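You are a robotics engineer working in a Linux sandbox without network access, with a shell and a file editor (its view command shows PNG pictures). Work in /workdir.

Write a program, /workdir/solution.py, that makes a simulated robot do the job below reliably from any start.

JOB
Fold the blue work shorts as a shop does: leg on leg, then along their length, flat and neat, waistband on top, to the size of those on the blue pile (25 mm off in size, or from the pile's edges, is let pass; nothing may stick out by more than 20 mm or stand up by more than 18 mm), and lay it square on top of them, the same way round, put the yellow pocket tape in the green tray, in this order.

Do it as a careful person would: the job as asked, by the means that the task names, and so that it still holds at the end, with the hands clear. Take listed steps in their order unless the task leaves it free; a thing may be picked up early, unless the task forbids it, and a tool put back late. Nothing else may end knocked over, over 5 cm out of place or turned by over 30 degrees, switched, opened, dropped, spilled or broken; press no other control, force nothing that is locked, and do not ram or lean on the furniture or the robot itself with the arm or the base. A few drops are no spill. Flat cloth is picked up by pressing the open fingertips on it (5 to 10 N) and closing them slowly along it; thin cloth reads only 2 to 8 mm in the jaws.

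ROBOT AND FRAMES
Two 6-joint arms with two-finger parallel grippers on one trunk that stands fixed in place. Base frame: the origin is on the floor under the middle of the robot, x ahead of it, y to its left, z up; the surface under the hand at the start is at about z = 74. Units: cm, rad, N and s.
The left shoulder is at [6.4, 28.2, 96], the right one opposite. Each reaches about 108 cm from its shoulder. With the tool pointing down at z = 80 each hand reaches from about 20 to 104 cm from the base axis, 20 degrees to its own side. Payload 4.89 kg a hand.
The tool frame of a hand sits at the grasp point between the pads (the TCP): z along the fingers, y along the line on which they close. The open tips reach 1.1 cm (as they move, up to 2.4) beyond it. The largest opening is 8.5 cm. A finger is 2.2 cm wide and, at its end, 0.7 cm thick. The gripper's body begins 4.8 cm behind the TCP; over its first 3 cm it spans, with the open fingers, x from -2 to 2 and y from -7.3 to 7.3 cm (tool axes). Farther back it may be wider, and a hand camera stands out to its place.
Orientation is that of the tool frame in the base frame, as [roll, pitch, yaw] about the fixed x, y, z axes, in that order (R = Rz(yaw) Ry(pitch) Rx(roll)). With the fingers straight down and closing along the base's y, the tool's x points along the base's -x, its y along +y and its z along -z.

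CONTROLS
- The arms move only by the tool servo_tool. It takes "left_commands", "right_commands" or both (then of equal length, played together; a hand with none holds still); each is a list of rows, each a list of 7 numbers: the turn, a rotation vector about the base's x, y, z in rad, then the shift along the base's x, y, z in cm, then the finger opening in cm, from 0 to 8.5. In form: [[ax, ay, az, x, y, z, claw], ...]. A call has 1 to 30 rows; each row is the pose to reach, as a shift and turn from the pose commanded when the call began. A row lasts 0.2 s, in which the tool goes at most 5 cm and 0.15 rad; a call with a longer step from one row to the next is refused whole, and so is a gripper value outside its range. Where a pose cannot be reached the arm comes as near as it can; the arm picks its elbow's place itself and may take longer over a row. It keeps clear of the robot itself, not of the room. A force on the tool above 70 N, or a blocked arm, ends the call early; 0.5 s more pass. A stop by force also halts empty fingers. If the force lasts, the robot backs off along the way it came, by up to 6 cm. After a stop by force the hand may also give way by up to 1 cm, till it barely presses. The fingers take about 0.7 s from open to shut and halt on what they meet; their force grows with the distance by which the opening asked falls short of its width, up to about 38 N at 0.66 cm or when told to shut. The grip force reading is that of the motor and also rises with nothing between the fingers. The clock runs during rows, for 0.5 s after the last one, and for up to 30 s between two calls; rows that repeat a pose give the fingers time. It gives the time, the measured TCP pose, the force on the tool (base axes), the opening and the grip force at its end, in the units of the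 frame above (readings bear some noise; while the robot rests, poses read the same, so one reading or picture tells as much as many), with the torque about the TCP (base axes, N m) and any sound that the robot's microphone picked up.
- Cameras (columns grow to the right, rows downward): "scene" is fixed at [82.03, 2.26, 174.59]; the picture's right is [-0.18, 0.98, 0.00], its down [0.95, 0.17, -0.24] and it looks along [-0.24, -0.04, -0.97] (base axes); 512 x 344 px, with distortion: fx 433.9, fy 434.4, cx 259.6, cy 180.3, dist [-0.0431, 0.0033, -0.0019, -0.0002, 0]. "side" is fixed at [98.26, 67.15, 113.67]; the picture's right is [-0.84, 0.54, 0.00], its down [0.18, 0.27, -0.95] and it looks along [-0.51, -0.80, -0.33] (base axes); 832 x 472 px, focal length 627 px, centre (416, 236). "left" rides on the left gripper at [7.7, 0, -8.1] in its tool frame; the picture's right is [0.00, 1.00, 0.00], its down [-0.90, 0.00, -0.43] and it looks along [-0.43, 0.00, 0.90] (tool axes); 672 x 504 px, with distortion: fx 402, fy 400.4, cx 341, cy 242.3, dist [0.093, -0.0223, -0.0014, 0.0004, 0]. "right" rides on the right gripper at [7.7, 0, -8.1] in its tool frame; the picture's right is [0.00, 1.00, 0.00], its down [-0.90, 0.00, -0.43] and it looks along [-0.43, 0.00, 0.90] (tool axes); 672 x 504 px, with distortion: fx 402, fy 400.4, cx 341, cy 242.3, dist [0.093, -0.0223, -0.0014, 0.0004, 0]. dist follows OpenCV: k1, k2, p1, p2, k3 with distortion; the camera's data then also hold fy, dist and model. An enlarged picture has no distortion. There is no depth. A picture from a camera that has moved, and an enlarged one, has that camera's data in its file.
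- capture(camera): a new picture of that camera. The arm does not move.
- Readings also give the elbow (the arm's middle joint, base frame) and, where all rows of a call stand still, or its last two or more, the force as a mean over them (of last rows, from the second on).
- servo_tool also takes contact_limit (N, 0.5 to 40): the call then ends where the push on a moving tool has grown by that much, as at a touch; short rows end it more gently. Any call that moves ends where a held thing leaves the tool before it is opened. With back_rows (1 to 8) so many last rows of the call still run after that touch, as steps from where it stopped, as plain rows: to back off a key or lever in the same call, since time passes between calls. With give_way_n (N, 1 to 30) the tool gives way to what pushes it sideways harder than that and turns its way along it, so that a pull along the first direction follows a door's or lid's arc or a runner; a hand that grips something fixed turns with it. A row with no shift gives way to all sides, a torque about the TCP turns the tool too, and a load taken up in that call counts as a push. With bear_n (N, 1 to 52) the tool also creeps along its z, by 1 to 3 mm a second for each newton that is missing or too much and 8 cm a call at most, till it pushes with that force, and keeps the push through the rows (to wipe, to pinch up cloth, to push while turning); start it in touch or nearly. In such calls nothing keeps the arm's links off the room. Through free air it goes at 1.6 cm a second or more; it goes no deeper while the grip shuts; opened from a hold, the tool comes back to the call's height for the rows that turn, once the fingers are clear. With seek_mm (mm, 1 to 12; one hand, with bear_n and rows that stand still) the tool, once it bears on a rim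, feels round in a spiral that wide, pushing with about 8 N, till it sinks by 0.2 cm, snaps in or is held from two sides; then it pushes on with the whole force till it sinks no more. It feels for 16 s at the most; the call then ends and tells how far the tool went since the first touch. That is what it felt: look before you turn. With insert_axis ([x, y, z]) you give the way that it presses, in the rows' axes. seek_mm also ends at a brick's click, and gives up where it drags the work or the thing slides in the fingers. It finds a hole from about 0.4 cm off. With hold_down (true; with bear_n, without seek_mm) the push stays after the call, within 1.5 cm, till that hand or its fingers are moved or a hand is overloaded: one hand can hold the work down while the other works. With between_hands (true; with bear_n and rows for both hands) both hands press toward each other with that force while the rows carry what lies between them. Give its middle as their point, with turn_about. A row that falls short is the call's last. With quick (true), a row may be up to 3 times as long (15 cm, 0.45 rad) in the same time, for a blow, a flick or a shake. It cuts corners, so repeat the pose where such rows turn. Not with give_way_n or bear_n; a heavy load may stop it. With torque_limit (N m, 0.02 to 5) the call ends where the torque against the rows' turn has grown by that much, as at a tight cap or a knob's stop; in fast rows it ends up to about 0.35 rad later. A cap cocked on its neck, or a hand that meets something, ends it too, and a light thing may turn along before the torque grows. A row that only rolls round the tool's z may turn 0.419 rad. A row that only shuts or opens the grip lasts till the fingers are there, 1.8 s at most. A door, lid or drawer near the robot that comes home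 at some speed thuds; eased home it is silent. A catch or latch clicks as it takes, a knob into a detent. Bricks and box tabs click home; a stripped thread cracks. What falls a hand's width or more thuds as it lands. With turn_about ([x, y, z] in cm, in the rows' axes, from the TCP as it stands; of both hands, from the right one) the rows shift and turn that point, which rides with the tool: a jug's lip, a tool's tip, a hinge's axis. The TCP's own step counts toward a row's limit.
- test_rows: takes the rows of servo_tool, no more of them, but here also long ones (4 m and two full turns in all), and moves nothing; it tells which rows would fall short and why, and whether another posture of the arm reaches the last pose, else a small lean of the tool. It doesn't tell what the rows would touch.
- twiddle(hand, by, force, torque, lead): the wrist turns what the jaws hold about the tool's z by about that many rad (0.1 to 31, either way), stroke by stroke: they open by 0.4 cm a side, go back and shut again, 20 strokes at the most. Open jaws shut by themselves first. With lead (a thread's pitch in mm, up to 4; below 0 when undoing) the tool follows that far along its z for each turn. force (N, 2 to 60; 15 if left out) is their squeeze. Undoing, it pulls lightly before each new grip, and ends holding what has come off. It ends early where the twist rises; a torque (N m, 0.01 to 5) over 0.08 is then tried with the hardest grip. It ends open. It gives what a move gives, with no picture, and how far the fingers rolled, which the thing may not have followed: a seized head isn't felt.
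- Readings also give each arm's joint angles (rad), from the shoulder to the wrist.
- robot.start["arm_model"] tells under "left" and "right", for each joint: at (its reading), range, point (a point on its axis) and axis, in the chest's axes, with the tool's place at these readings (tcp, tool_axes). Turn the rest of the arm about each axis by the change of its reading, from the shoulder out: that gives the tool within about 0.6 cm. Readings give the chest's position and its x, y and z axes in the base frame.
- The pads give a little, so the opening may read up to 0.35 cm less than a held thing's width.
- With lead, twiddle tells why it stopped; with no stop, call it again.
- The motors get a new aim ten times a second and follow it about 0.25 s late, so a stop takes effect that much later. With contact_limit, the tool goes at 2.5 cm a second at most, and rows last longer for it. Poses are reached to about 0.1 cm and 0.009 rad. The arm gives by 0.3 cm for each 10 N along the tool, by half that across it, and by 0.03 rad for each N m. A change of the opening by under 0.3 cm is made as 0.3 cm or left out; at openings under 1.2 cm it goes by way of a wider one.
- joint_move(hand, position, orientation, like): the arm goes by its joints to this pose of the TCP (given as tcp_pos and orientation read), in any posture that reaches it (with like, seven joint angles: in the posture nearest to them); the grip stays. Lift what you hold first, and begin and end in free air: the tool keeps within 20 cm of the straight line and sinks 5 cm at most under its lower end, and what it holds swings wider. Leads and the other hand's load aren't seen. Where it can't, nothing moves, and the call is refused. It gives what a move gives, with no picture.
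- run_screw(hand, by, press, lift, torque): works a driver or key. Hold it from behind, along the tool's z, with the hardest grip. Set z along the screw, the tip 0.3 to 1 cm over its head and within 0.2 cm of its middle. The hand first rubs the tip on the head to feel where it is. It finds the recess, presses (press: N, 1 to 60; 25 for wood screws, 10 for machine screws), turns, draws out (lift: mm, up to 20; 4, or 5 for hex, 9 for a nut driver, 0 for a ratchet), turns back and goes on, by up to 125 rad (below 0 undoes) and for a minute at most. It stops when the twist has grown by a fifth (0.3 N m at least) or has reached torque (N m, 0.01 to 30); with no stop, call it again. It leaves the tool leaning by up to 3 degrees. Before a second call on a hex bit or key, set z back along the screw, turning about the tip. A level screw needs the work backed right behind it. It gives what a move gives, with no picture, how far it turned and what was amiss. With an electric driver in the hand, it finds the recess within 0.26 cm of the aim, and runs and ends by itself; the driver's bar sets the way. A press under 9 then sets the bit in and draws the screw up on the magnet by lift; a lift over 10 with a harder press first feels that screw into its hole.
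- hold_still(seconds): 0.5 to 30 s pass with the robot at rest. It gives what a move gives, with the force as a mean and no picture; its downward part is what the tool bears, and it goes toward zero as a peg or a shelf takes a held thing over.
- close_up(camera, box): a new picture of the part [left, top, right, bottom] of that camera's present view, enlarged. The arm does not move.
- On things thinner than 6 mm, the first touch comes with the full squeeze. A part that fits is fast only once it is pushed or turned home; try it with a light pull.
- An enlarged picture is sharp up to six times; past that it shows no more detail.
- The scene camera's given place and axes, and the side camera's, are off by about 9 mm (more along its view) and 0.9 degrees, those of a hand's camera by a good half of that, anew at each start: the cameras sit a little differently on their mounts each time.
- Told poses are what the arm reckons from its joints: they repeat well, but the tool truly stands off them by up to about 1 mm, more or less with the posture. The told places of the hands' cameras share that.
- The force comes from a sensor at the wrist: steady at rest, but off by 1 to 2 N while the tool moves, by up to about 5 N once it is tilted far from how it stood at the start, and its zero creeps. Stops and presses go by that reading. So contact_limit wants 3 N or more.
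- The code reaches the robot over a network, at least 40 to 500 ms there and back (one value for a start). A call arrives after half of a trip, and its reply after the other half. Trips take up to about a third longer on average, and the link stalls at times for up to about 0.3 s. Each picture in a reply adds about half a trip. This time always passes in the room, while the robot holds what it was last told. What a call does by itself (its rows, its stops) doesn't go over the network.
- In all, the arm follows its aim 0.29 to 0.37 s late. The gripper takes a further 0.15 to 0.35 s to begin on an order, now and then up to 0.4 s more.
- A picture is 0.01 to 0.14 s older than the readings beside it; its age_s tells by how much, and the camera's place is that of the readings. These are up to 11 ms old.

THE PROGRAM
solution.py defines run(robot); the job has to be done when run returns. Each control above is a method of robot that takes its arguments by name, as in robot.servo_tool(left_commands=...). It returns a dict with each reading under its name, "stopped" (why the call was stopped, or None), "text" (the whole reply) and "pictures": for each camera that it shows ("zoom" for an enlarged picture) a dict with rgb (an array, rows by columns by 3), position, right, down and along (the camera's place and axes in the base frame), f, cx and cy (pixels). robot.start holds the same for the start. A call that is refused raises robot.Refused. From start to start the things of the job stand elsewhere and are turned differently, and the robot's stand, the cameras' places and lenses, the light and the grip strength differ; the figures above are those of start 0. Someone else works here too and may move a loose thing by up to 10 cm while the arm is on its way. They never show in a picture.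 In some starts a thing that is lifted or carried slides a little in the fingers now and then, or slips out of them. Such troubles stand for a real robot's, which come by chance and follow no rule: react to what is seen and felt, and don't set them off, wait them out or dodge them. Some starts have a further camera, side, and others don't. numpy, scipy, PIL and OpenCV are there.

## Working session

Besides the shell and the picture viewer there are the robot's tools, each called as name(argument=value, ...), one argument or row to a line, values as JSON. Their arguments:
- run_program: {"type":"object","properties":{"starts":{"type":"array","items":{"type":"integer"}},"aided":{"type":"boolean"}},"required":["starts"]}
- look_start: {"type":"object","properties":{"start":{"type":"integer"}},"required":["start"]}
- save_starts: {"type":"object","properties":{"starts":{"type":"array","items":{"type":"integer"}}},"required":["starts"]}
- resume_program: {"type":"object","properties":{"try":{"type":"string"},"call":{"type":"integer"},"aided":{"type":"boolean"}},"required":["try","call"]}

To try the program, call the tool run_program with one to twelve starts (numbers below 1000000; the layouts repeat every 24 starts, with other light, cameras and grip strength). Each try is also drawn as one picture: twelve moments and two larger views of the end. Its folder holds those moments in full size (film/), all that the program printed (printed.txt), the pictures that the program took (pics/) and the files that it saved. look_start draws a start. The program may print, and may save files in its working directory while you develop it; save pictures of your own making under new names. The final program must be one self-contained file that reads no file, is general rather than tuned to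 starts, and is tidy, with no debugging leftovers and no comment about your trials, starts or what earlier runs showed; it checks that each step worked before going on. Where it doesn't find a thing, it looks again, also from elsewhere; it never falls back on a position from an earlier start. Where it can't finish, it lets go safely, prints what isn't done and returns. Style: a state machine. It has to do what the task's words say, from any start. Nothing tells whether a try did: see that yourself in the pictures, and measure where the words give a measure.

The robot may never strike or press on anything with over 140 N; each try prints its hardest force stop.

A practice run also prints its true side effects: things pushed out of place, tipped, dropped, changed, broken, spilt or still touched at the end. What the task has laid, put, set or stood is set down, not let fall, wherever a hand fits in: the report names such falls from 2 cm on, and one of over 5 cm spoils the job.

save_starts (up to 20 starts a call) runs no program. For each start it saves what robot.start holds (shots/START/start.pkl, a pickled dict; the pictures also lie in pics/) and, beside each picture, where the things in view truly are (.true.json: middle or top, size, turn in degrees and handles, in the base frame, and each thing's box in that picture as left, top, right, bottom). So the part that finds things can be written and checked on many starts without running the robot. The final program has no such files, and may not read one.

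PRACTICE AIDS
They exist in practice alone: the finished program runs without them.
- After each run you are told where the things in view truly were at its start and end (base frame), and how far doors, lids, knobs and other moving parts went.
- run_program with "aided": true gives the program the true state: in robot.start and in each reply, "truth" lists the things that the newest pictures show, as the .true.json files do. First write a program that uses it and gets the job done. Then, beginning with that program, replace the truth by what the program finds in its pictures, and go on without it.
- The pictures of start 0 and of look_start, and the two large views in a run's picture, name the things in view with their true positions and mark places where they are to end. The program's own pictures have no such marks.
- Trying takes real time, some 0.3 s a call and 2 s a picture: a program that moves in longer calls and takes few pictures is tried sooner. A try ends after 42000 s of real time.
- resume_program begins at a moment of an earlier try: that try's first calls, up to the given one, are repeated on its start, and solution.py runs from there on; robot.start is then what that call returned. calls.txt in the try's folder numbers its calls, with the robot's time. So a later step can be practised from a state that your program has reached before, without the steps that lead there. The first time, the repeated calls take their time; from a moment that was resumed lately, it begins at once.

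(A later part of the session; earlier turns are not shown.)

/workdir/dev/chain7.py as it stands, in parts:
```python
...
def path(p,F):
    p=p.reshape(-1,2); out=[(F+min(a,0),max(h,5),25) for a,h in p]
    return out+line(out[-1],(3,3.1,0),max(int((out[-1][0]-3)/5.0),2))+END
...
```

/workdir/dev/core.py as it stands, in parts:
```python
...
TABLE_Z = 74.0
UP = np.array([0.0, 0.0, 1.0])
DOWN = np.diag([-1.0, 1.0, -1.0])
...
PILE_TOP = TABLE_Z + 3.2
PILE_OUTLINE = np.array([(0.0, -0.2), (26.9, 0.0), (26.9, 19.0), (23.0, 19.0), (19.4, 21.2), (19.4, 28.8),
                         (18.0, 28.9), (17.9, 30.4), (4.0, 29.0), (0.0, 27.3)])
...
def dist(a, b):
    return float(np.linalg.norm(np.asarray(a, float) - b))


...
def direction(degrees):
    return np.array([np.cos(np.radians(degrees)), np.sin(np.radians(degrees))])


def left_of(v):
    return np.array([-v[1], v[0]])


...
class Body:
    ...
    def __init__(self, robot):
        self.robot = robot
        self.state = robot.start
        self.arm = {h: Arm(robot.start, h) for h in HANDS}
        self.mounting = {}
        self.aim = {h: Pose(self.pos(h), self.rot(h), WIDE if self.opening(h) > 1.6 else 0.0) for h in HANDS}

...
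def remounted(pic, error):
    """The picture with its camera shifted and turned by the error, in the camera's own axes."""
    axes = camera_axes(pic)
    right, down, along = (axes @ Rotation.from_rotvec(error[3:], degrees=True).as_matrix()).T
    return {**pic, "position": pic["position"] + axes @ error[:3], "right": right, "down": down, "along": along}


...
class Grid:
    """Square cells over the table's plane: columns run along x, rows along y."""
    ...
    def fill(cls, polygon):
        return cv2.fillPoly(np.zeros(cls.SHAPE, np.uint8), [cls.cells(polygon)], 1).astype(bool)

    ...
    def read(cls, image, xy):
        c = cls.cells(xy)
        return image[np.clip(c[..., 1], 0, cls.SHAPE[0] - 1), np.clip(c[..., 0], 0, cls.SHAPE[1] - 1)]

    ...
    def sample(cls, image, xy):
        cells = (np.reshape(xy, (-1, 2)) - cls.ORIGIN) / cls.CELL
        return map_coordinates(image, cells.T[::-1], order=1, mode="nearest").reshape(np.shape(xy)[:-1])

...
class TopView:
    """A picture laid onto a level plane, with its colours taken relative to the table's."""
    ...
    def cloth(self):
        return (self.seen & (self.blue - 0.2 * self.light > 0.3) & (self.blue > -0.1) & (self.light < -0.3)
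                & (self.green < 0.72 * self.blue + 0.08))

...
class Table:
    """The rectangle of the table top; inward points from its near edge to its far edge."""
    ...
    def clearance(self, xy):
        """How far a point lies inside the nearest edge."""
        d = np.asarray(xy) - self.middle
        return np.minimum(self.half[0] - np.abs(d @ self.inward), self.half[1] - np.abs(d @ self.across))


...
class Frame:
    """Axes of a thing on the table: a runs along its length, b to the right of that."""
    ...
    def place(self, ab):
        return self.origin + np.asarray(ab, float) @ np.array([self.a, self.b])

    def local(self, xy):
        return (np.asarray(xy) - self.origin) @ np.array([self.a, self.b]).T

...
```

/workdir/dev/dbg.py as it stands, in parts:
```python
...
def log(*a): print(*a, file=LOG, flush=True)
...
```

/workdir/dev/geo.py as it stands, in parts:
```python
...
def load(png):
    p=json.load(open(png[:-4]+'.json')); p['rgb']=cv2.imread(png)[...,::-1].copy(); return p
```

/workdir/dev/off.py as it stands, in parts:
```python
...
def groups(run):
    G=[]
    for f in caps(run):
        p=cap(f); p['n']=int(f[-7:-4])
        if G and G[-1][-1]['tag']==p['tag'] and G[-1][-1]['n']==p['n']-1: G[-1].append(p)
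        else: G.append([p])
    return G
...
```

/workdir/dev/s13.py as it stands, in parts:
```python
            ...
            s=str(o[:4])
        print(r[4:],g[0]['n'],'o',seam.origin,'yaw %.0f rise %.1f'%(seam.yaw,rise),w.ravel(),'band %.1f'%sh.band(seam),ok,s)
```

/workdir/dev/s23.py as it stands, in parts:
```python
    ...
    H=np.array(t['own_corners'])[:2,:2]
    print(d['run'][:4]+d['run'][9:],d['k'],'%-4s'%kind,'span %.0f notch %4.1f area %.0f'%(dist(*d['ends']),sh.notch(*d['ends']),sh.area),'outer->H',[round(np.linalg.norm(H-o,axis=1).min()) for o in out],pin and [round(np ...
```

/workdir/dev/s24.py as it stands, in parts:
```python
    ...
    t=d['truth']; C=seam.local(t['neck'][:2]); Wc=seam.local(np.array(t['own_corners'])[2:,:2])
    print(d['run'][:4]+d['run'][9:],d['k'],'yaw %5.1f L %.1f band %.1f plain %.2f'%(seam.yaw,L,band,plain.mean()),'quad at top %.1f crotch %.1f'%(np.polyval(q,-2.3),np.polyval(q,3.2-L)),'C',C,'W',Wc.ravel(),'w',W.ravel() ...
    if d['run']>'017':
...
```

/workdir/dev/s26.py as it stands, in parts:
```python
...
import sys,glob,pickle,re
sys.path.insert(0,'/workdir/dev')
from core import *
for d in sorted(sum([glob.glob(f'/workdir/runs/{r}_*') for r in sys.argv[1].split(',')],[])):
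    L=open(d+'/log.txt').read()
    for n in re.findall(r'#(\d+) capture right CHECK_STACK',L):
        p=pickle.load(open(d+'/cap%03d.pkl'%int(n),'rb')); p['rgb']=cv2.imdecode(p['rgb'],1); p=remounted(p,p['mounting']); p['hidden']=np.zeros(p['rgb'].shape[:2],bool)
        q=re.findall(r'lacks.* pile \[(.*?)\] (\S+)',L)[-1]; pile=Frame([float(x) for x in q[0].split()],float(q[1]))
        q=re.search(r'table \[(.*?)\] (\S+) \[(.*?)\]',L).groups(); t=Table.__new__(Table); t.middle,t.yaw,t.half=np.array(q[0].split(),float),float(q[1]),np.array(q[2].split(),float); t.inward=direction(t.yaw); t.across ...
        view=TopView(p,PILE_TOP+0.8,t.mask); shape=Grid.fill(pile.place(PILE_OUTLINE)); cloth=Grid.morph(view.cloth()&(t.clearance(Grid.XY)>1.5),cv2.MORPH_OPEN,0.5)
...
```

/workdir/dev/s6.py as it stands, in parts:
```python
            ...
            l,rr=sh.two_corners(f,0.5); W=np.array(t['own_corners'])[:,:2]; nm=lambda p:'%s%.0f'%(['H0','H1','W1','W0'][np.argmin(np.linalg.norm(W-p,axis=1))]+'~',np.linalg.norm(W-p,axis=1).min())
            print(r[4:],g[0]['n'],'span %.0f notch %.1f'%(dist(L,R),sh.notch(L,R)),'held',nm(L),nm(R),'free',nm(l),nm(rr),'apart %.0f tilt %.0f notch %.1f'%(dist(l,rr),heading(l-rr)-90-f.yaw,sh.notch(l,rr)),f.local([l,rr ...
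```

View /tmp/b.png

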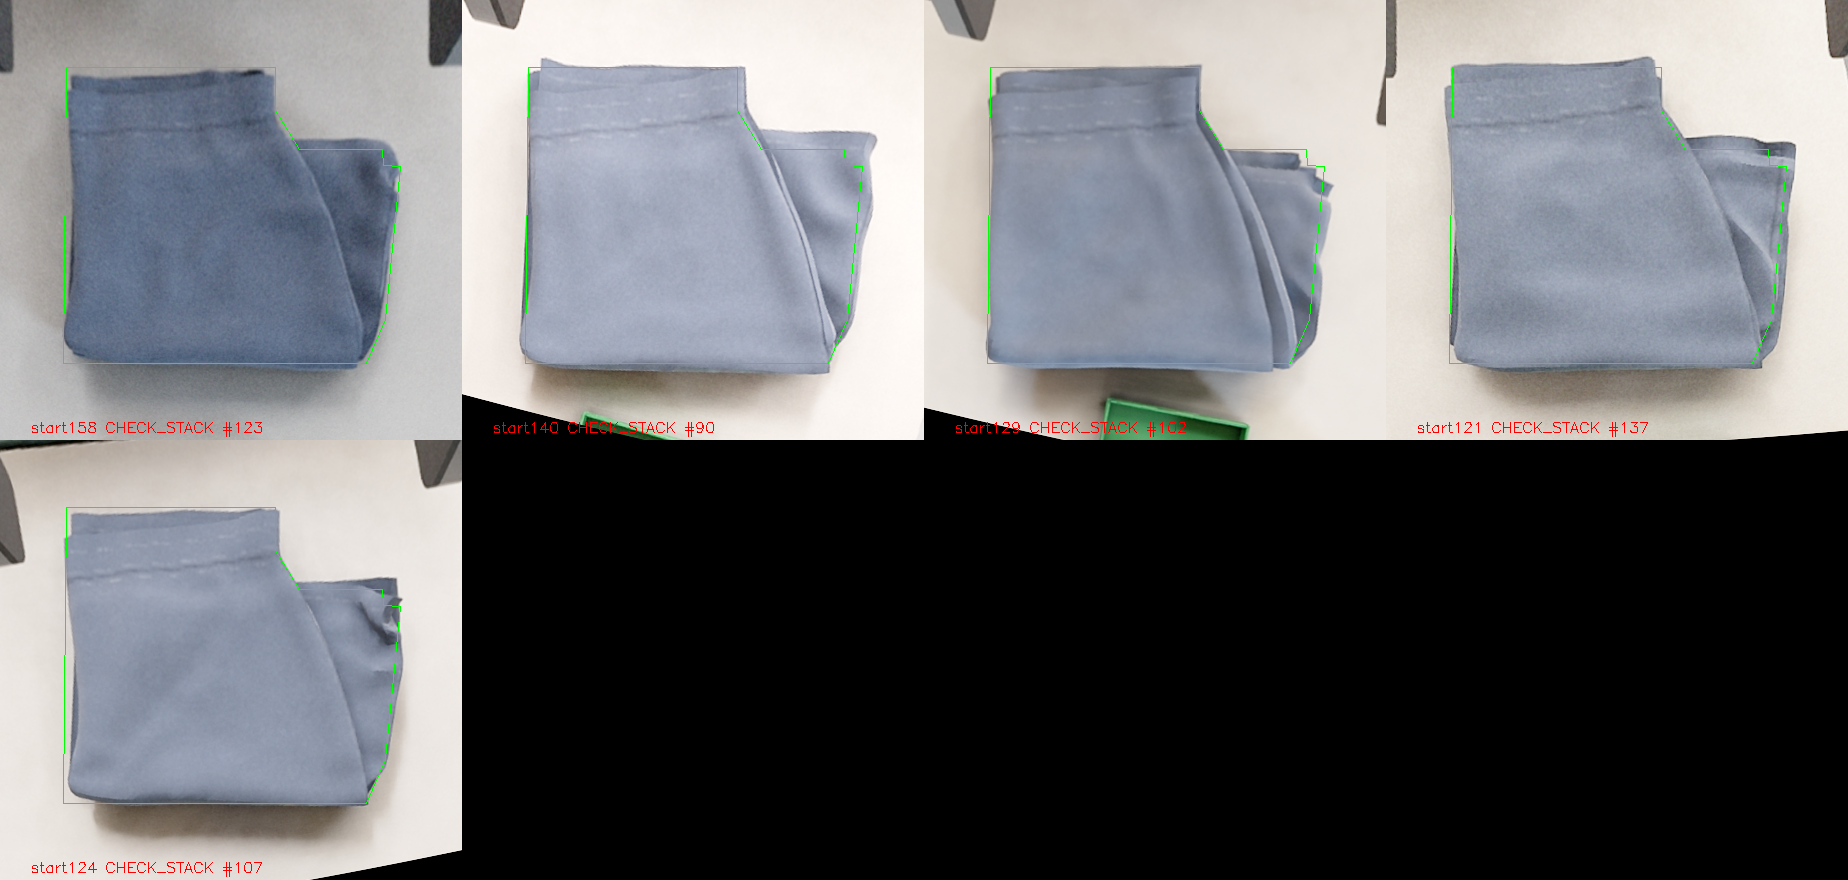

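View /tmp/a.png

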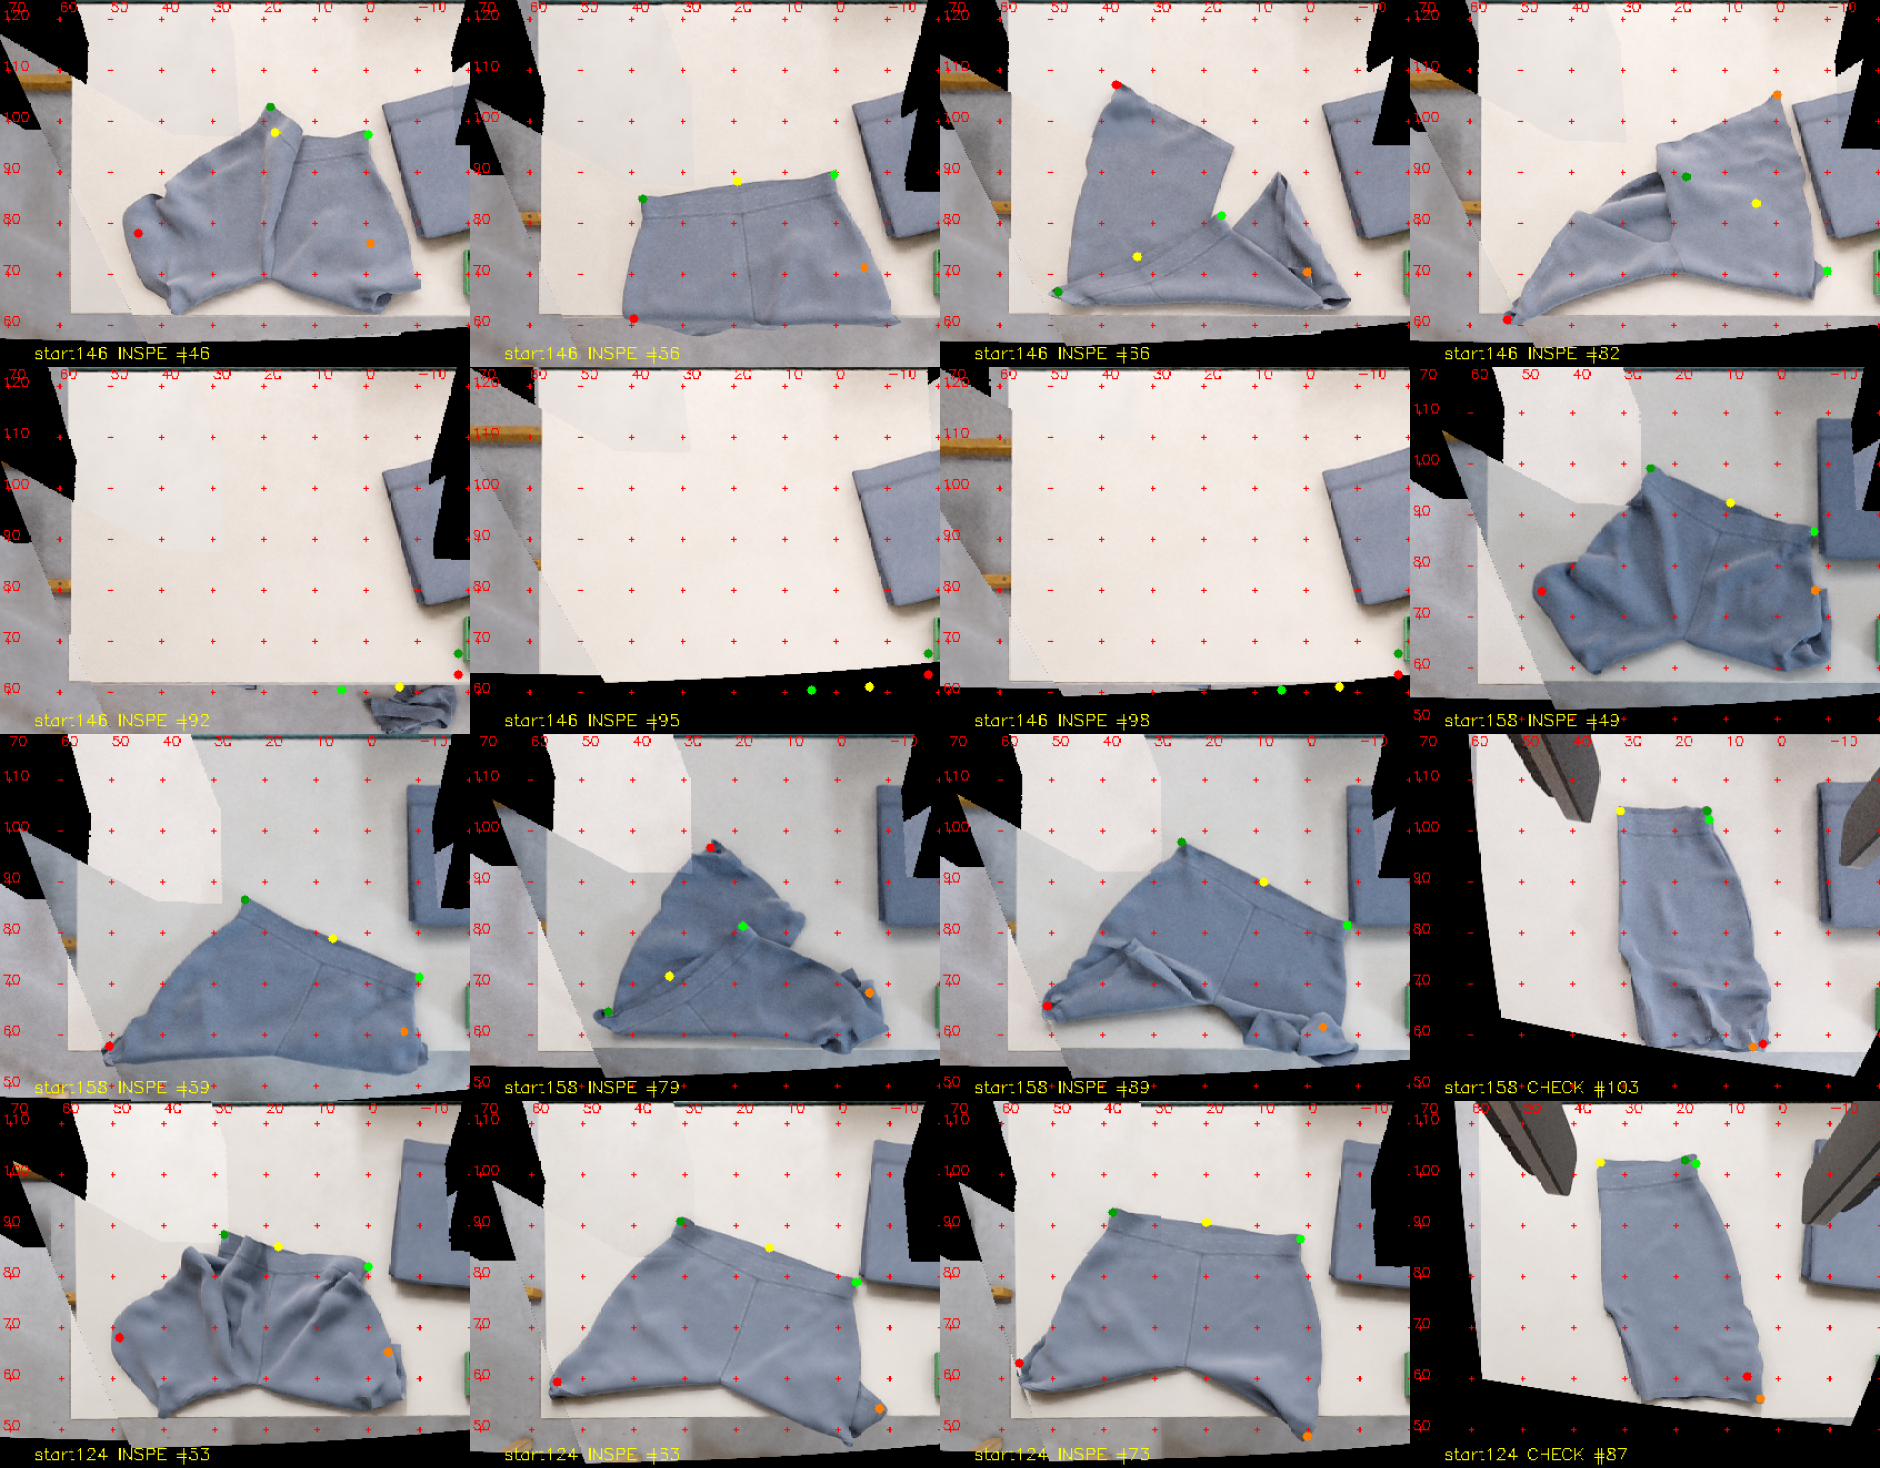

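```bash
cd /workdir/dev; cat > s27.py <<'E'
"""each look after a spread: seam in the lay's frame, the tests, the verdict"""
import sys,glob,re
sys.path.insert(0,'/workdir/dev')
from core import *
for d in sorted(sum([glob.glob(f'/workdir/runs/{r}_*') for r in sys.argv[1].split(',')],[])):
    L=open(d+'/log.txt').read().split('\n'); k=0
    for i,l in enumerate(L):
        if l.startswith('area') and 'lay None' not in l and 'seam None' not in l:
            q=eval(l[l.index('seam')+5:l.index(' lay ')].replace('array','np.array')); lay=eval(l[l.index(' lay ')+5:].replace('array','np.array')); f=Frame(*lay[:2]); k+=1
            nxt=next(x for x in L[i:] if x.startswith('=='))[3:]
            if k>1: print(d[-12:],k,'lay',lay[0],'%.0f'%lay[1],'span %.0f'%dist(*lay[2]),'waist',np.round(f.local(q[0]),1),'crotch',np.round(f.local(q[2]),1),'yaw %.0f'%(q[1]-lay[1]),'rise %.1f'%q[3],q[4],'band %.1f'%q[6],'notch %.1f'%lay[3],nxt)
E
python3 s27.py 017,018,020,021; grep -h '^lacks' ../runs/021_*/log.txt | cut -c1-100; for s in 158 129; do grep -v '^       own' ../runs/021_start$s/log.txt | grep -B9 -A1 'TROUBLE' | cut -c1-230; done
```

```text
017_start101 2 lay [61. 14.] -0 span 57 waist [39.9 18.2] crotch [ 1.7 18.5] yaw 0 rise 38.2 [[-10.9, -2.1, 0.5], [-10.9, -14.8, -15.3]] band 5.3 notch 0.3 REGRIP
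017_start101 3 lay [61. 14.] -0 span 58 waist [40.3 -4. ] crotch [11.7 -2. ] yaw 4 rise 28.7 [[-0.4, -0.5, -0.2], [-0.2, 1.2, 2.1]] band 5.5 notch 11.1 LEG_ON_LEG
017_start101 4 lay [61. 14.] -0 span 35 waist [19.6  3.8] crotch [-2.7  2.3] yaw -4 rise 22.4 [[-10.9, 3.8, -0.9], [5.5, 0.3, -15.2]] band 5.3 notch -2.0 REGRIP
017_start101 5 lay [61. 14.] -0 span 46 waist [34.4  1.3] crotch [ 17.6 -15.4] yaw -45 rise 23.7 [[-10.9, -14.8, -17.0], [8.7, 11.2, 7.4]] band 5.3 notch -3.2 REGRIP
017_start107 2 lay [43. 10.] -0 span 57 waist [32.2  6.8] crotch [4.  2.2] yaw -9 rise 28.5 [[-0.3, 0.0, 0.8], [0.3, 0.4, 4.1]] band 5.7 notch 4.2 LEG_ON_LEG
017_start107 3 lay [43. 10.] -0 span 58 waist [37.  -1.5] crotch [ 7.6 -0.4] yaw 2 rise 29.4 [[-0.3, -0.5, 0.6], [-2.6, -1.3, 1.0]] band 4.1 notch 7.4 REGRIP
017_start107 4 lay [43. 10.] -0 span 58 waist [35.1 -3.3] crotch [ 6.  -0.7] yaw 5 rise 29.2 [[-0.2, -0.1, 1.0], [-2.4, -0.7, 1.3]] band 4.2 notch 5.5 LEG_ON_LEG
017_start109 2 lay [51. 12.] 0 span 56 waist [39.  10.6] crotch [ 0.8 10.6] yaw 0 rise 38.2 [[-10.9, -7.0, -8.7], [-10.9, -13.3, -11.7]] band 5.3 notch -2.3 REGRIP
017_start109 3 lay [51. 12.] 0 span 58 waist [34.1 -5.3] crotch [ 6.6 -2.7] yaw 5 rise 27.7 [[-9.9, -3.5, -4.3], [-1.5, 1.0, 1.9]] band 4.9 notch 6.3 REGRIP
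017_start109 4 lay [51. 12.] 0 span 58 waist [30.9  9.7] crotch [4.3 2.5] yaw -15 rise 27.5 [[0.1, 1.0, 1.5], [0.5, 6.3, 5.0]] band 3.7 notch 4.3 REGRIP
017_start109 5 lay [49. 12.] 0 span 58 waist [36.9  2.6] crotch [ 8.8 -0.2] yaw -6 rise 28.2 [[0.2, 0.6, 1.4], [0.3, 0.4, 1.1]] band 3.7 notch 8.3 REGRIP
017_start109 6 lay [49. 12.] 0 span 58 waist [39.9  3.1] crotch [11.5  0.8] yaw -5 rise 28.5 [[0.6, 0.7, 1.2], [0.1, 0.1, 0.4]] band 4.0 notch 11.0 LEG_ON_LEG
/017_start96 2 lay [55. 16.] 0 span 47 waist [43.2  5.4] crotch [ 6.  14.7] yaw 14 rise 38.3 [[-10.9, -9.4, -8.6], [-10.9, -13.7, -12.5]] band 5.3 notch -0.8 REGRIP
/017_start96 3 lay [55. 16.] 0 span 58 waist [38.7  1.2] crotch [10.9  0.6] yaw -1 rise 27.8 [[-1.0, -0.7, -0.3], [0.3, 0.2, 1.2]] band 4.0 notch 10.0 REGRIP
/017_start96 4 lay [55. 16.] 0 span 58 waist [38.9  4. ] crotch [10.3  2.5] yaw -3 rise 28.6 [[-0.6, -0.1, 0.6], [-1.1, 0.1, 1.6]] band 4.4 notch 9.7 LEG_ON_LEG
/017_start99 2 lay [49. 12.] 0 span 58 waist [37.7 -2.6] crotch [ 8.5 -1.3] yaw 2 rise 29.2 [[-0.2, 1.1, 2.0], [-1.0, 0.7, 1.9]] band 5.0 notch 8.4 LEG_ON_LEG
018_start102 2 lay [39. 14.] -0 span 57 waist [32.1  7.3] crotch [3.8 2. ] yaw -11 rise 28.7 [[0.1, 1.0, 2.0], [-0.3, -0.7, 0.9]] band 5.6 notch 3.8 LEG_ON_LEG
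018_start102 3 lay [39. 14.] -0 span 58 waist [41.6 -0.1] crotch [13.  -0.1] yaw -0 rise 28.6 [[-3.0, -2.5, -2.3], [-0.5, -1.5, -0.6]] band 3.3 notch 11.8 REGRIP
018_start102 4 lay [39. 14.] -0 span 58 waist [37.4 -2.5] crotch [ 8.7 -2.2] yaw 1 rise 28.7 [[-4.2, -3.1, -3.2], [-0.3, -0.5, 0.8]] band 3.5 notch 8.0 REGRIP
018_start102 5 lay [39. 14.] -0 span 58 waist [38.7 -2.5] crotch [10. -2.] yaw 1 rise 28.7 [[-3.2, -2.9, -2.6], [0.5, 0.0, 0.7]] band 3.5 notch 9.0 REGRIP
018_start102 6 lay [39. 14.] -0 span 58 waist [38.6 -2.6] crotch [10.  -1.7] yaw 2 rise 28.7 [[-2.9, -2.6, -2.4], [0.7, -0.4, 0.5]] band 3.5 notch 9.0 LEG_ON_LEG
018_start102 7 lay [39. 14.] -0 span 47 waist [19.9  0.1] crotch [-0.5  3.1] yaw 9 rise 20.6 [[5.8, 4.1, -17.0], [-10.9, -2.5, -4.1]] band 4.0 notch -0.6 REGRIP
018_start102 8 lay [39. 14.] -0 span 40 waist [19.9  0.1] crotch [-0.5  3.1] yaw 9 rise 20.6 [[6.1, 3.5, -17.0], [-10.9, -14.8, -6.1]] band 4.0 notch 0.9 LIFT_HEAP
018_start125 2 lay [61. 12.] 5 span 30 waist [30.8 -0.6] crotch [21.1  1.8] yaw 15 rise 10.0 [[7.5, 4.9, 1.4], [1.6, -4.8, -11.3]] band 4.0 notch -2.7 REGRIP
018_start125 3 lay [61. 12.] 5 span 58 waist [35.4 -0.5] crotch [ 7. -2.] yaw -3 rise 28.4 [[-0.7, 0.6, 1.9], [-1.0, 0.5, 1.5]] band 4.5 notch 6.7 LEG_ON_LEG
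018_start128 2 lay [71. 20.] -50 span 52 waist [19.2  8.6] crotch [2.9 3.7] yaw -16 rise 17.0 [[-10.9, -14.8, -5.0], [-10.9, 2.6, -17.0]] band 4.0 notch -2.3 LIFT_HEAP
018_start128 3 lay [71. 18.] -45 span 48 waist [16.9  8.8] crotch [1.1 2.6] yaw -21 rise 17.0 [[-10.9, -2.4, 5.4], [3.5, -1.0, -17.0]] band 4.0 notch -0.3 LIFT_HEAP
018_start128 4 lay [71. 18.] -45 span 48 waist [14.4 -3.1] crotch [-2.3 -4.3] yaw -4 rise 16.7 [[9.8, 0.3, -17.0], [13.0, -6.6, -17.0]] band 4.0 notch 1.9 REGRIP
018_start128 5 lay [71. 20.] -50 span 57 waist [18.2 -3.7] crotch [-3.5 -0.8] yaw 8 rise 22.0 [[-0.7, 2.8, -6.0], [-2.7, -1.8, 5.5]] band 3.7 notch -2.2 REGRIP
/018_start98 2 lay [57. 22.] -5 span 58 waist [39.9 -0.1] crotch [11.1 -0.6] yaw -1 rise 28.8 [[-0.5, 0.2, 1.8], [-0.7, 0.5, 1.6]] band 5.5 notch 4.8 LEG_ON_LEG
020_start123 2 lay [49. 12.] -0 span 58 waist [35.7  4.9] crotch [7.  2.1] yaw -6 rise 28.8 [[-0.3, 0.4, 1.0], [-1.0, 0.1, 1.6]] band 5.8 notch 7.1 LEG_ON_LEG
020_start126 2 lay [39. 14.] 0 span 58 waist [33.4  6.6] crotch [4.8 1.8] yaw -10 rise 29.0 [[-0.7, 0.7, 1.7], [0.0, 0.3, 1.6]] band 6.0 notch 4.7 LEG_ON_LEG
020_start127 2 lay [69. 22.] -50 span 58 waist [39.   0.4] crotch [10.3 -0.3] yaw -2 rise 28.8 [[0.0, 0.2, 0.7], [0.6, -0.1, 0.3]] band 5.5 notch 9.5 LEG_ON_LEG
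020_start134 2 lay [55. 18.] 0 span 58 waist [34.9  5.1] crotch [7.3 0.9] yaw -9 rise 27.9 [[0.5, 1.3, 2.2], [0.5, -0.4, 1.1]] band 5.9 notch 4.0 LEG_ON_LEG
020_start152 2 lay [69. 20.] -50 span 58 waist [40.5 -1.2] crotch [10.8 -1.1] yaw 0 rise 29.8 [[-0.1, -0.1, 0.7], [0.6, -0.7, -0.5]] band 5.9 notch 10.5 LEG_ON_LEG
021_start121 2 lay [55. 14.] 0 span 58 waist [39.9 -0.8] crotch [10.8 -0.4] yaw 1 rise 29.1 [[-0.8, 0.9, 1.7], [-0.1, 0.3, 1.7]] band 6.0 notch 10.4 LEG_ON_LEG
021_start121 3 lay [55. 14.] 0 span 58 waist [38.6  1.3] crotch [9.1 3.4] yaw 4 rise 29.6 [[-2.4, 0.5, 2.5], [-1.9, -0.9, 0.8]] band 5.3 notch 8.7 REGRIP
021_start121 4 lay [55. 14.] 0 span 58 waist [38.9  2.5] crotch [9.6 0.7] yaw -3 rise 29.4 [[-0.7, 0.6, 2.2], [-0.1, 0.6, 2.1]] band 5.6 notch 8.9 LEG_ON_LEG
021_start124 2 lay [53. 26.] -10 span 58 waist [34.1  6. ] crotch [5.8 1.3] yaw -9 rise 28.6 [[-0.4, 0.6, 1.5], [0.1, 0.9, 6.7]] band 5.7 notch 5.0 REGRIP
021_start124 3 lay [53. 26.] -10 span 58 waist [37.9 -1.2] crotch [ 8.9 -0.3] yaw 2 rise 29.0 [[-0.2, 0.6, 1.2], [0.3, 1.1, 1.5]] band 5.5 notch 8.1 LEG_ON_LEG
021_start129 2 lay [61. 14.] 0 span 55 waist [35.9 -6. ] crotch [ 7.3 -2. ] yaw 8 rise 28.9 [[0.0, 0.5, 0.8], [-0.3, 0.7, 1.9]] band 5.8 notch 7.1 LEG_ON_LEG
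021_start140 2 lay [55. 18.] -0 span 58 waist [39.6 -2.2] crotch [10.6 -0.8] yaw 3 rise 29.1 [[0.1, 1.0, 2.4], [-0.5, 0.5, 1.8]] band 5.8 notch 7.0 LEG_ON_LEG
021_start146 2 lay [57. 18.] 10 span 56 waist [30.7  4. ] crotch [5.3 2.4] yaw -4 rise 25.5 [[0.2, -0.5, 0.0], [0.3, 0.0, 1.1]] band 5.7 notch 2.3 REGRIP
021_start146 3 lay [65. 22.] 0 span 48 waist [ 35.9 -18.5] crotch [ 24.4 -21.1] yaw -13 rise 11.8 [[-10.9, -14.8, -17.0], [7.4, 2.5, 9.0]] band 4.0 notch -0.8 REGRIP
021_start146 4 lay [65. 22.] 0 span 58 waist [27.  -1.4] crotch [4.8 3.3] yaw 12 rise 22.7 [[-10.9, 0.9, 7.9], [7.8, 4.1, 1.5]] band 4.0 notch 5.0 REGRIP
021_start158 2 lay [55. 20.] -0 span 58 waist [24.3 12.9] crotch [ 2.7 11.4] yaw -4 rise 21.7 [[5.9, 10.1, 9.0], [-10.9, -5.7, -16.6]] band 5.5 notch -0.5 REGRIP
021_start158 3 lay [61. 22.] -6 span 44 waist [37.1 -5.8] crotch [-1.  -2.1] yaw 6 rise 38.2 [[-10.9, -12.1, -8.8], [-10.9, -9.6, -9.8]] band 4.0 notch -1.5 REGRIP
021_start158 4 lay [61. 22.] -6 span 58 waist [30.6 10.7] crotch [4.9 2.6] yaw -18 rise 26.9 [[-0.2, 0.9, 1.5], [-1.7, -0.2, 0.5]] band 5.4 notch 4.7 LEG_ON_LEG
lacks 1.8986377716064453 beyond (3.049224853515625, array([ 62.5, -13.5])) pile [ 77.7 -23.4] -12.29
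lacks 3.0812506675720215 beyond (3.147674560546875, array([ 61.2, -13.8])) pile [ 77.5 -23.6] -11.87
lacks 1.3362194299697876 beyond (1.848449945449829, array([55.2,  3.5])) pile [78.2 -4.9] -5.1173500
lacks 2.252964973449707 beyond (2.0, array([77., -6.])) pile [ 71.3 -18. ] 10.420719715551627
lacks 2.359572410583496 beyond (1.5492249727249146, array([65.2,  0.5])) pile [ 72.3 -13.2] 16.21183
lacks 1.4644747972488403 beyond (1.0, array([69.5,  1.8])) pile [80.4 -9.1] 2.4107953017644093
area 1118.3125 seam (array([79.2,  6.9]), -4.397674910963604, array([57.6,  8.6]), 21.700000000000003, [[5.9, 10.1, 9.0], [-10.9, -5.7, -16.6]], 'band', 5.500000000000002) lay (array([55., 20.]), -0.5, [array([58.5, 48.9]), array(
== REGRIP
  #61 rows 9 wall 1414 t 145.9  L [84.  22.6 76.7] F[-0.4  0.6  0.8] o4.48 R [60.3 -7.5 76.8] F[-0.1  0.3  5.1] o4.52
  #62 rows 13 wall 1500 t 149.5  L [84.2 22.6 76.8] F[ 0.1 -0.3  5.8] o0.68 R [60.5 -7.5 76.9] F[1.2 0.6 6.9] o0.65
  #63 rows 3 wall 1547 t 151.7  L [83.4 21.9 80.2] F[-0.7  0.5  0.1] o0.42 R [60.8 -6.8 80.3] F[ 0.1 -0.2 -0.5] o0.61
== SPREAD
  #64 rows 15 wall 1636 t 156.2  L [ 99.3  36.5 127.5] F[-2.1  0.   0.5] o0.42 R [ 95.4  -0.1 126.9] F[-2.3  0.3  0. ] o0.53
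  #65 rows 12 wall 1678 t 158.4 stopped in row 4 (right hand): the held thing left the tool; the commanded pose is now the measured one L [ 99.6  39.7 127.5] F[-1.7  0.9  0.3] o0.42 R [ 95.   -3.4 126.9] F[-2.2  0.   1. ] o0.00
     ! stopped in row 4 (right hand): the held thing left the tool; the commanded pose is now the measured one
TROUBLE Trouble('the cloth slipped out')
== trouble
area 1520.4375 seam (array([92.1, 14.1]), -3.201658440559448, array([66.6, 15.5]), 25.600000000000005, [[-1.1, 3.1, 6.2], [-6.0, -0.8, 2.8]], 'band', 4.3750000000000036) lay (array([61., 10.]), 0.0, [array([61.1, 35. ]), array([ 6
== REGRIP
  #50 rows 9 wall 886 t 98.2  L [72.2 43.4 76.7] F[0.  0.2 1.9] o4.47 R [ 61.8 -12.8  76.6] F[0.5 0.2 0.7] o4.47
  #51 rows 13 wall 947 t 101.5  L [72.3 43.5 76.8] F[1.  0.3 6.8] o0.17 R [ 62.  -12.8  76.6] F[2.6 0.4 6.7] o0.44
  #52 rows 3 wall 982 t 102.9  L [71.8 42.4 80.3] F[ 0.   0.1 -0.1] o0.17 R [ 61.8 -11.9  80.3] F[ 0.4  0.2 -0.2] o0.44
== SPREAD
  #53 rows 12 wall 1058 t 106.5  L [ 64.   40.6 126.6] F[-1.8 -0.5 -2. ] o0.13 R [ 72.4 -12.8 125.5] F[-0.2 -1.7 -1.2] o0.44
  #54 rows 3 wall 1085 t 108.2 stopped in row 3 (left hand): the held thing left the tool; the commanded pose is now the measured one L [ 63.5  43.2 126.6] F[-2.4 -0.1 -0.3] o0.00 R [ 72.8 -15.4 125.5] F[-0.2 -2.2 -1.8] o0.44
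     ! stopped in row 3 (left hand): the held thing left the tool; the commanded pose is now the measured one
TROUBLE Trouble('the cloth slipped out')
== trouble
```

```bash
cd /workdir/dev; cat > s28.py <<'E'
"""stack mask and blueness"""
import sys,glob,pickle,re
sys.path.insert(0,'/workdir/dev')
from core import *
ims=[]
for d in sorted(sum([glob.glob(f'/workdir/runs/{r}') for r in sys.argv[1].split(',')],[])):
    L=open(d+'/log.txt').read()
    for n in re.findall(r'#(\d+) capture right CHECK_STACK',L):
        p=pickle.load(open(d+'/cap%03d.pkl'%int(n),'rb')); p['rgb']=cv2.imdecode(p['rgb'],1); p=remounted(p,p['mounting']); p['hidden']=np.zeros(p['rgb'].shape[:2],bool)
        q=re.findall(r'lacks.* pile \[(.*?)\] (\S+)',L)[-1]; pile=Frame([float(x) for x in q[0].split()],float(q[1]))
        q=re.search(r'table \[(.*?)\] (\S+) \[(.*?)\]',L).groups(); t=Table.__new__(Table); t.middle,t.yaw,t.half=np.array(q[0].split(),float),float(q[1]),np.array(q[2].split(),float); t.inward=direction(t.yaw); t.across=left_of(t.inward); t.mask=t.clearance(Grid.XY)>0
        view=TopView(p,PILE_TOP+0.8,t.mask); shape=Grid.fill(pile.place(PILE_OUTLINE))
        G=pile.place(np.dstack(np.meshgrid(np.arange(33,-8,-.125),np.arange(-5,36,.125),indexing='ij')))
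        b=Grid.sample(view.blue,G); med=np.median(view.blue[shape]); c=Grid.read(view.cloth(),G)
        im=np.dstack([np.clip(b/med*170,0,255)]*3).astype(np.uint8); im[c&(b<0.5*med)]=(0,0,255); im[~c&(b>0.5*med)]=(255,0,0)
        cv2.putText(im,d[-8:]+' %.2f'%med,(3,14),0,.45,(0,255,255)); ims.append(im)
while len(ims)%6: ims.append(ims[0]*0)
cv2.imwrite('/tmp/a.png',np.vstack([np.hstack(ims[i:i+6]) for i in range(0,len(ims),6)]))
E
python3 s28.py '018_*,020_*,021_*'
```

```text
(no output)
```

View /tmp/a.png

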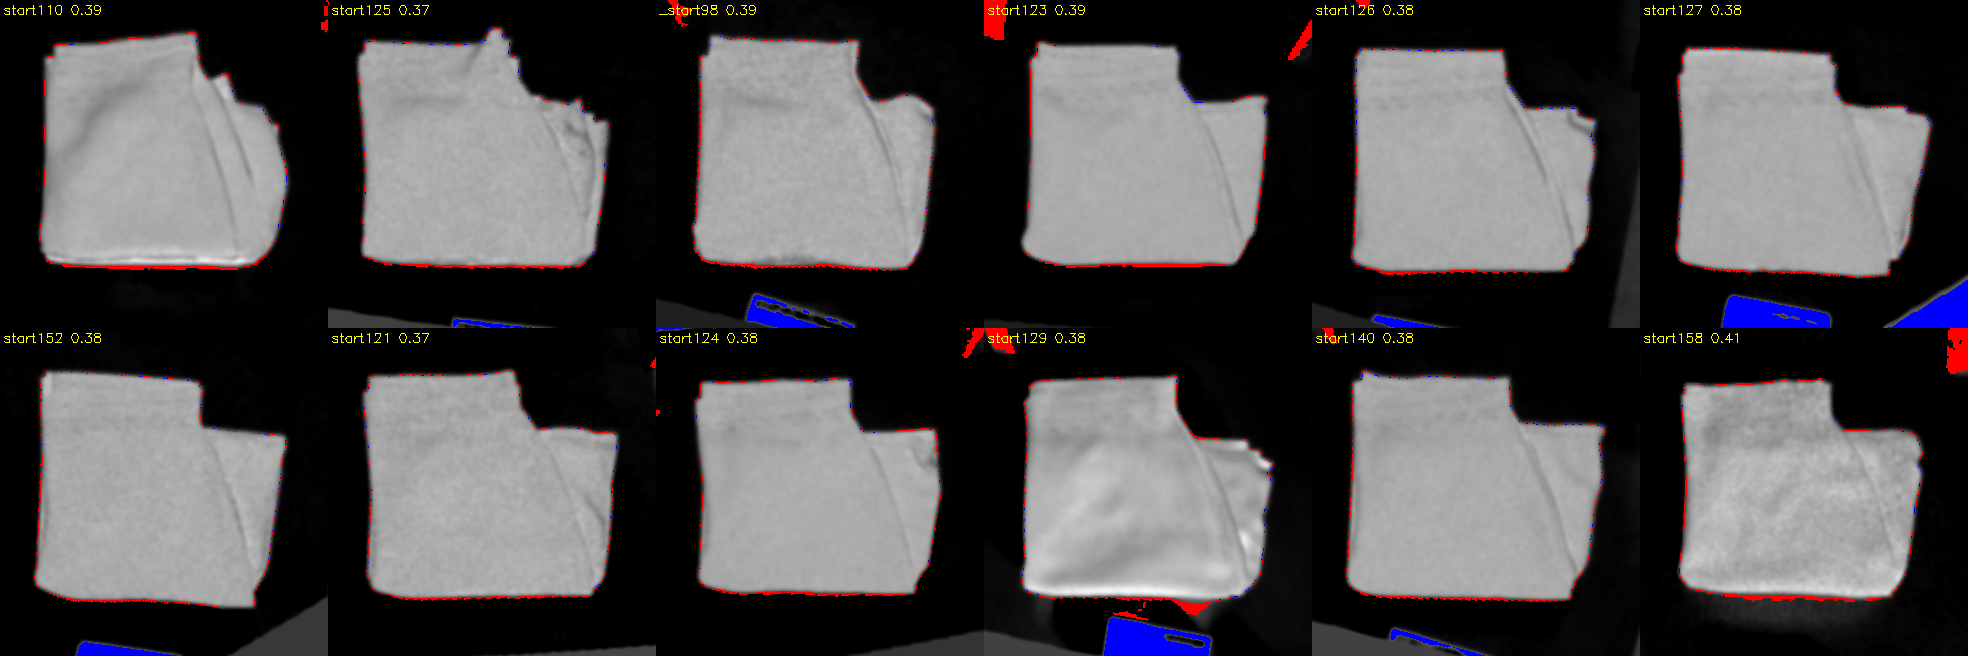

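```bash
cd /workdir/dev; cat s21.py s22.py s24.py; ls -la /tmp/*.pkl 2>/dev/null
```

```text
"""all lays: cache of (pics, lay, truth) for regrip studies"""
from r12 import *
def lays(runs):
    out=[]
    num=lambda s:np.array([float(v) for v in re.findall(r'-?\d+\.?\d*',s)])
    for run in runs:
        try: sc=scene_of(run)
        except Exception as e: continue
        txt=open(f'/workdir/runs/{run}/log.txt').read().split('== '); k=0
        for i,blk in enumerate(txt):
            if not (blk.startswith('SPREAD') and i+1<len(txt) and txt[i+1].startswith('INSPECT')): continue
            C=re.findall(r'#(\d+) rows (\d+) .*? t ([\d.]+) .*?L (\[.*?\]).*?R (\[.*?\])',blk); ns=re.findall(r'#(\d+) capture',txt[i+1])
            m=re.search(r"lay \(array\((\[.*?\])\), (?:np.float64\()?(-?[\d.]+)\)?, \[array\((\[.*?\])\), array\((\[.*?\])\)",txt[i+1])
            if not m or len(ns)<2: continue
            k+=1; ps=[cap(f'/workdir/runs/{run}/cap{int(n):03d}.pkl') for n in ns[-2:]]
            t=[t for p in ps for t in p['truth'] or [] if 'own_corners' in t]
            if not t: continue
            out.append(dict(run=run,k=k,n=int(ns[-2]),pics=ps,frame=Frame(num(m[1]),float(m[2])),ends=[num(m[3]),num(m[4])],truth=t[-1],scene=sc,prev=txt[i-1].split('\n')[0]))
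    return out
if __name__=='__main__':
    import os
    runs=sorted(os.path.basename(f) for r in sys.argv[1].split(',') for f in glob.glob(f'/workdir/runs/{r}*'))
    D=lays(runs); pickle.dump(D,open('/tmp/lays.pkl','wb')); print(len(D),[(d['run'],d['k'],d['prev']) for d in D if d['k']==1])
from r12 import *
D=pickle.load(open('/tmp/lays.pkl','rb')); ims=[]
sel=eval('lambda d:'+sys.argv[1])
for d in filter(sel,D):
    sc=d['scene']; sh=sc.shorts(d['pics']); f=d['frame']
    if not sh: continue
    c=f.place((19,0)); S=4.6; im=zoom(d['pics'],c,(31,40),74.7,S,2.5,False); px=lambda p:(int((c[1]+40-p[1])*S),int((c[0]+31-p[0])*S))
    for e in d['ends']: cv2.drawMarker(im,px(e),(255,255,255),1,10)
    for h in HANDS: cv2.circle(im,px(sh.farthest(-SIDE[h]*f.b)),8,(255,0,255),1)
    l,r=sh.two_corners(f,0.8); cv2.line(im,px(l),px(r),(255,255,0),1)
    cv2.putText(im,'%s k%d sp%.0f n%.1f far%.0f n%.1f'%(d['run'].replace('start',''),d['k'],dist(*d['ends']),sh.notch(*d['ends']),dist(l,r),sh.notch(l,r)),(3,im.shape[0]-6),0,0.5,(0,0,0),3)
    cv2.putText(im,'%s k%d sp%.0f n%.1f far%.0f n%.1f'%(d['run'].replace('start',''),d['k'],dist(*d['ends']),sh.notch(*d['ends']),dist(l,r),sh.notch(l,r)),(3,im.shape[0]-6),0,0.5,(0,255,255),1); ims.append(im)
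print(len(ims)); cv2.imwrite('/tmp/a.png',mont(ims,5,368))
from r12 import *
D=pickle.load(open('/tmp/lays.pkl','rb')); ims=[]
for d in D:
    if d['run']<'015': continue
    sc=d['scene']; sh=sc.shorts(d['pics']); f=d['frame']
    if not sh or sh.area<1300: continue
    seam,crotch=sh.centre_seam(f); W=sh.widths(seam); band=sh.band(seam); L=dist(seam.origin,crotch)
    if not(abs(L-RISE)<2.3 and band>3.3 and W.min()>-2.6 and W.max()<4.5): continue
    pts,plain=sh.trace(seam.moved((-5.0,0.0)),L-6.0,3.0); ab=seam.local(pts); q=np.polyfit(ab[:,0],ab[:,1],2,w=plain+0.01)
    t=d['truth']; C=seam.local(t['neck'][:2]); Wc=seam.local(np.array(t['own_corners'])[2:,:2])
    print(d['run'][:4]+d['run'][9:],d['k'],'yaw %5.1f L %.1f band %.1f plain %.2f'%(seam.yaw,L,band,plain.mean()),'quad at top %.1f crotch %.1f'%(np.polyval(q,-2.3),np.polyval(q,3.2-L)),'C',C,'W',Wc.ravel(),'w',W.ravel())
    if d['run']>'017':
        c=seam.place((-15,0)); S=13; im=zoom(d['pics'][:1],c,(19,13),74.7,S,2.0,False); px=lambda p:(int((c[1]+13-p[1])*S),int((c[0]+19-p[0])*S))
        for p in seam.place([(1.7-max(band,4),0.3),(3.2-L,0.3)]): cv2.circle(im,px(p),4,(0,0,255),1)
        cv2.putText(im,'%s k%d'%(d['run'],d['k']),(3,im.shape[0]-6),0,0.5,(0,0,255),1); ims.append(im)
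cv2.imwrite('/tmp/a.png',mont(ims,5,338))
-rw-r--r-- 1 agent agent 317633403 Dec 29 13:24 /tmp/lays.pkl
```

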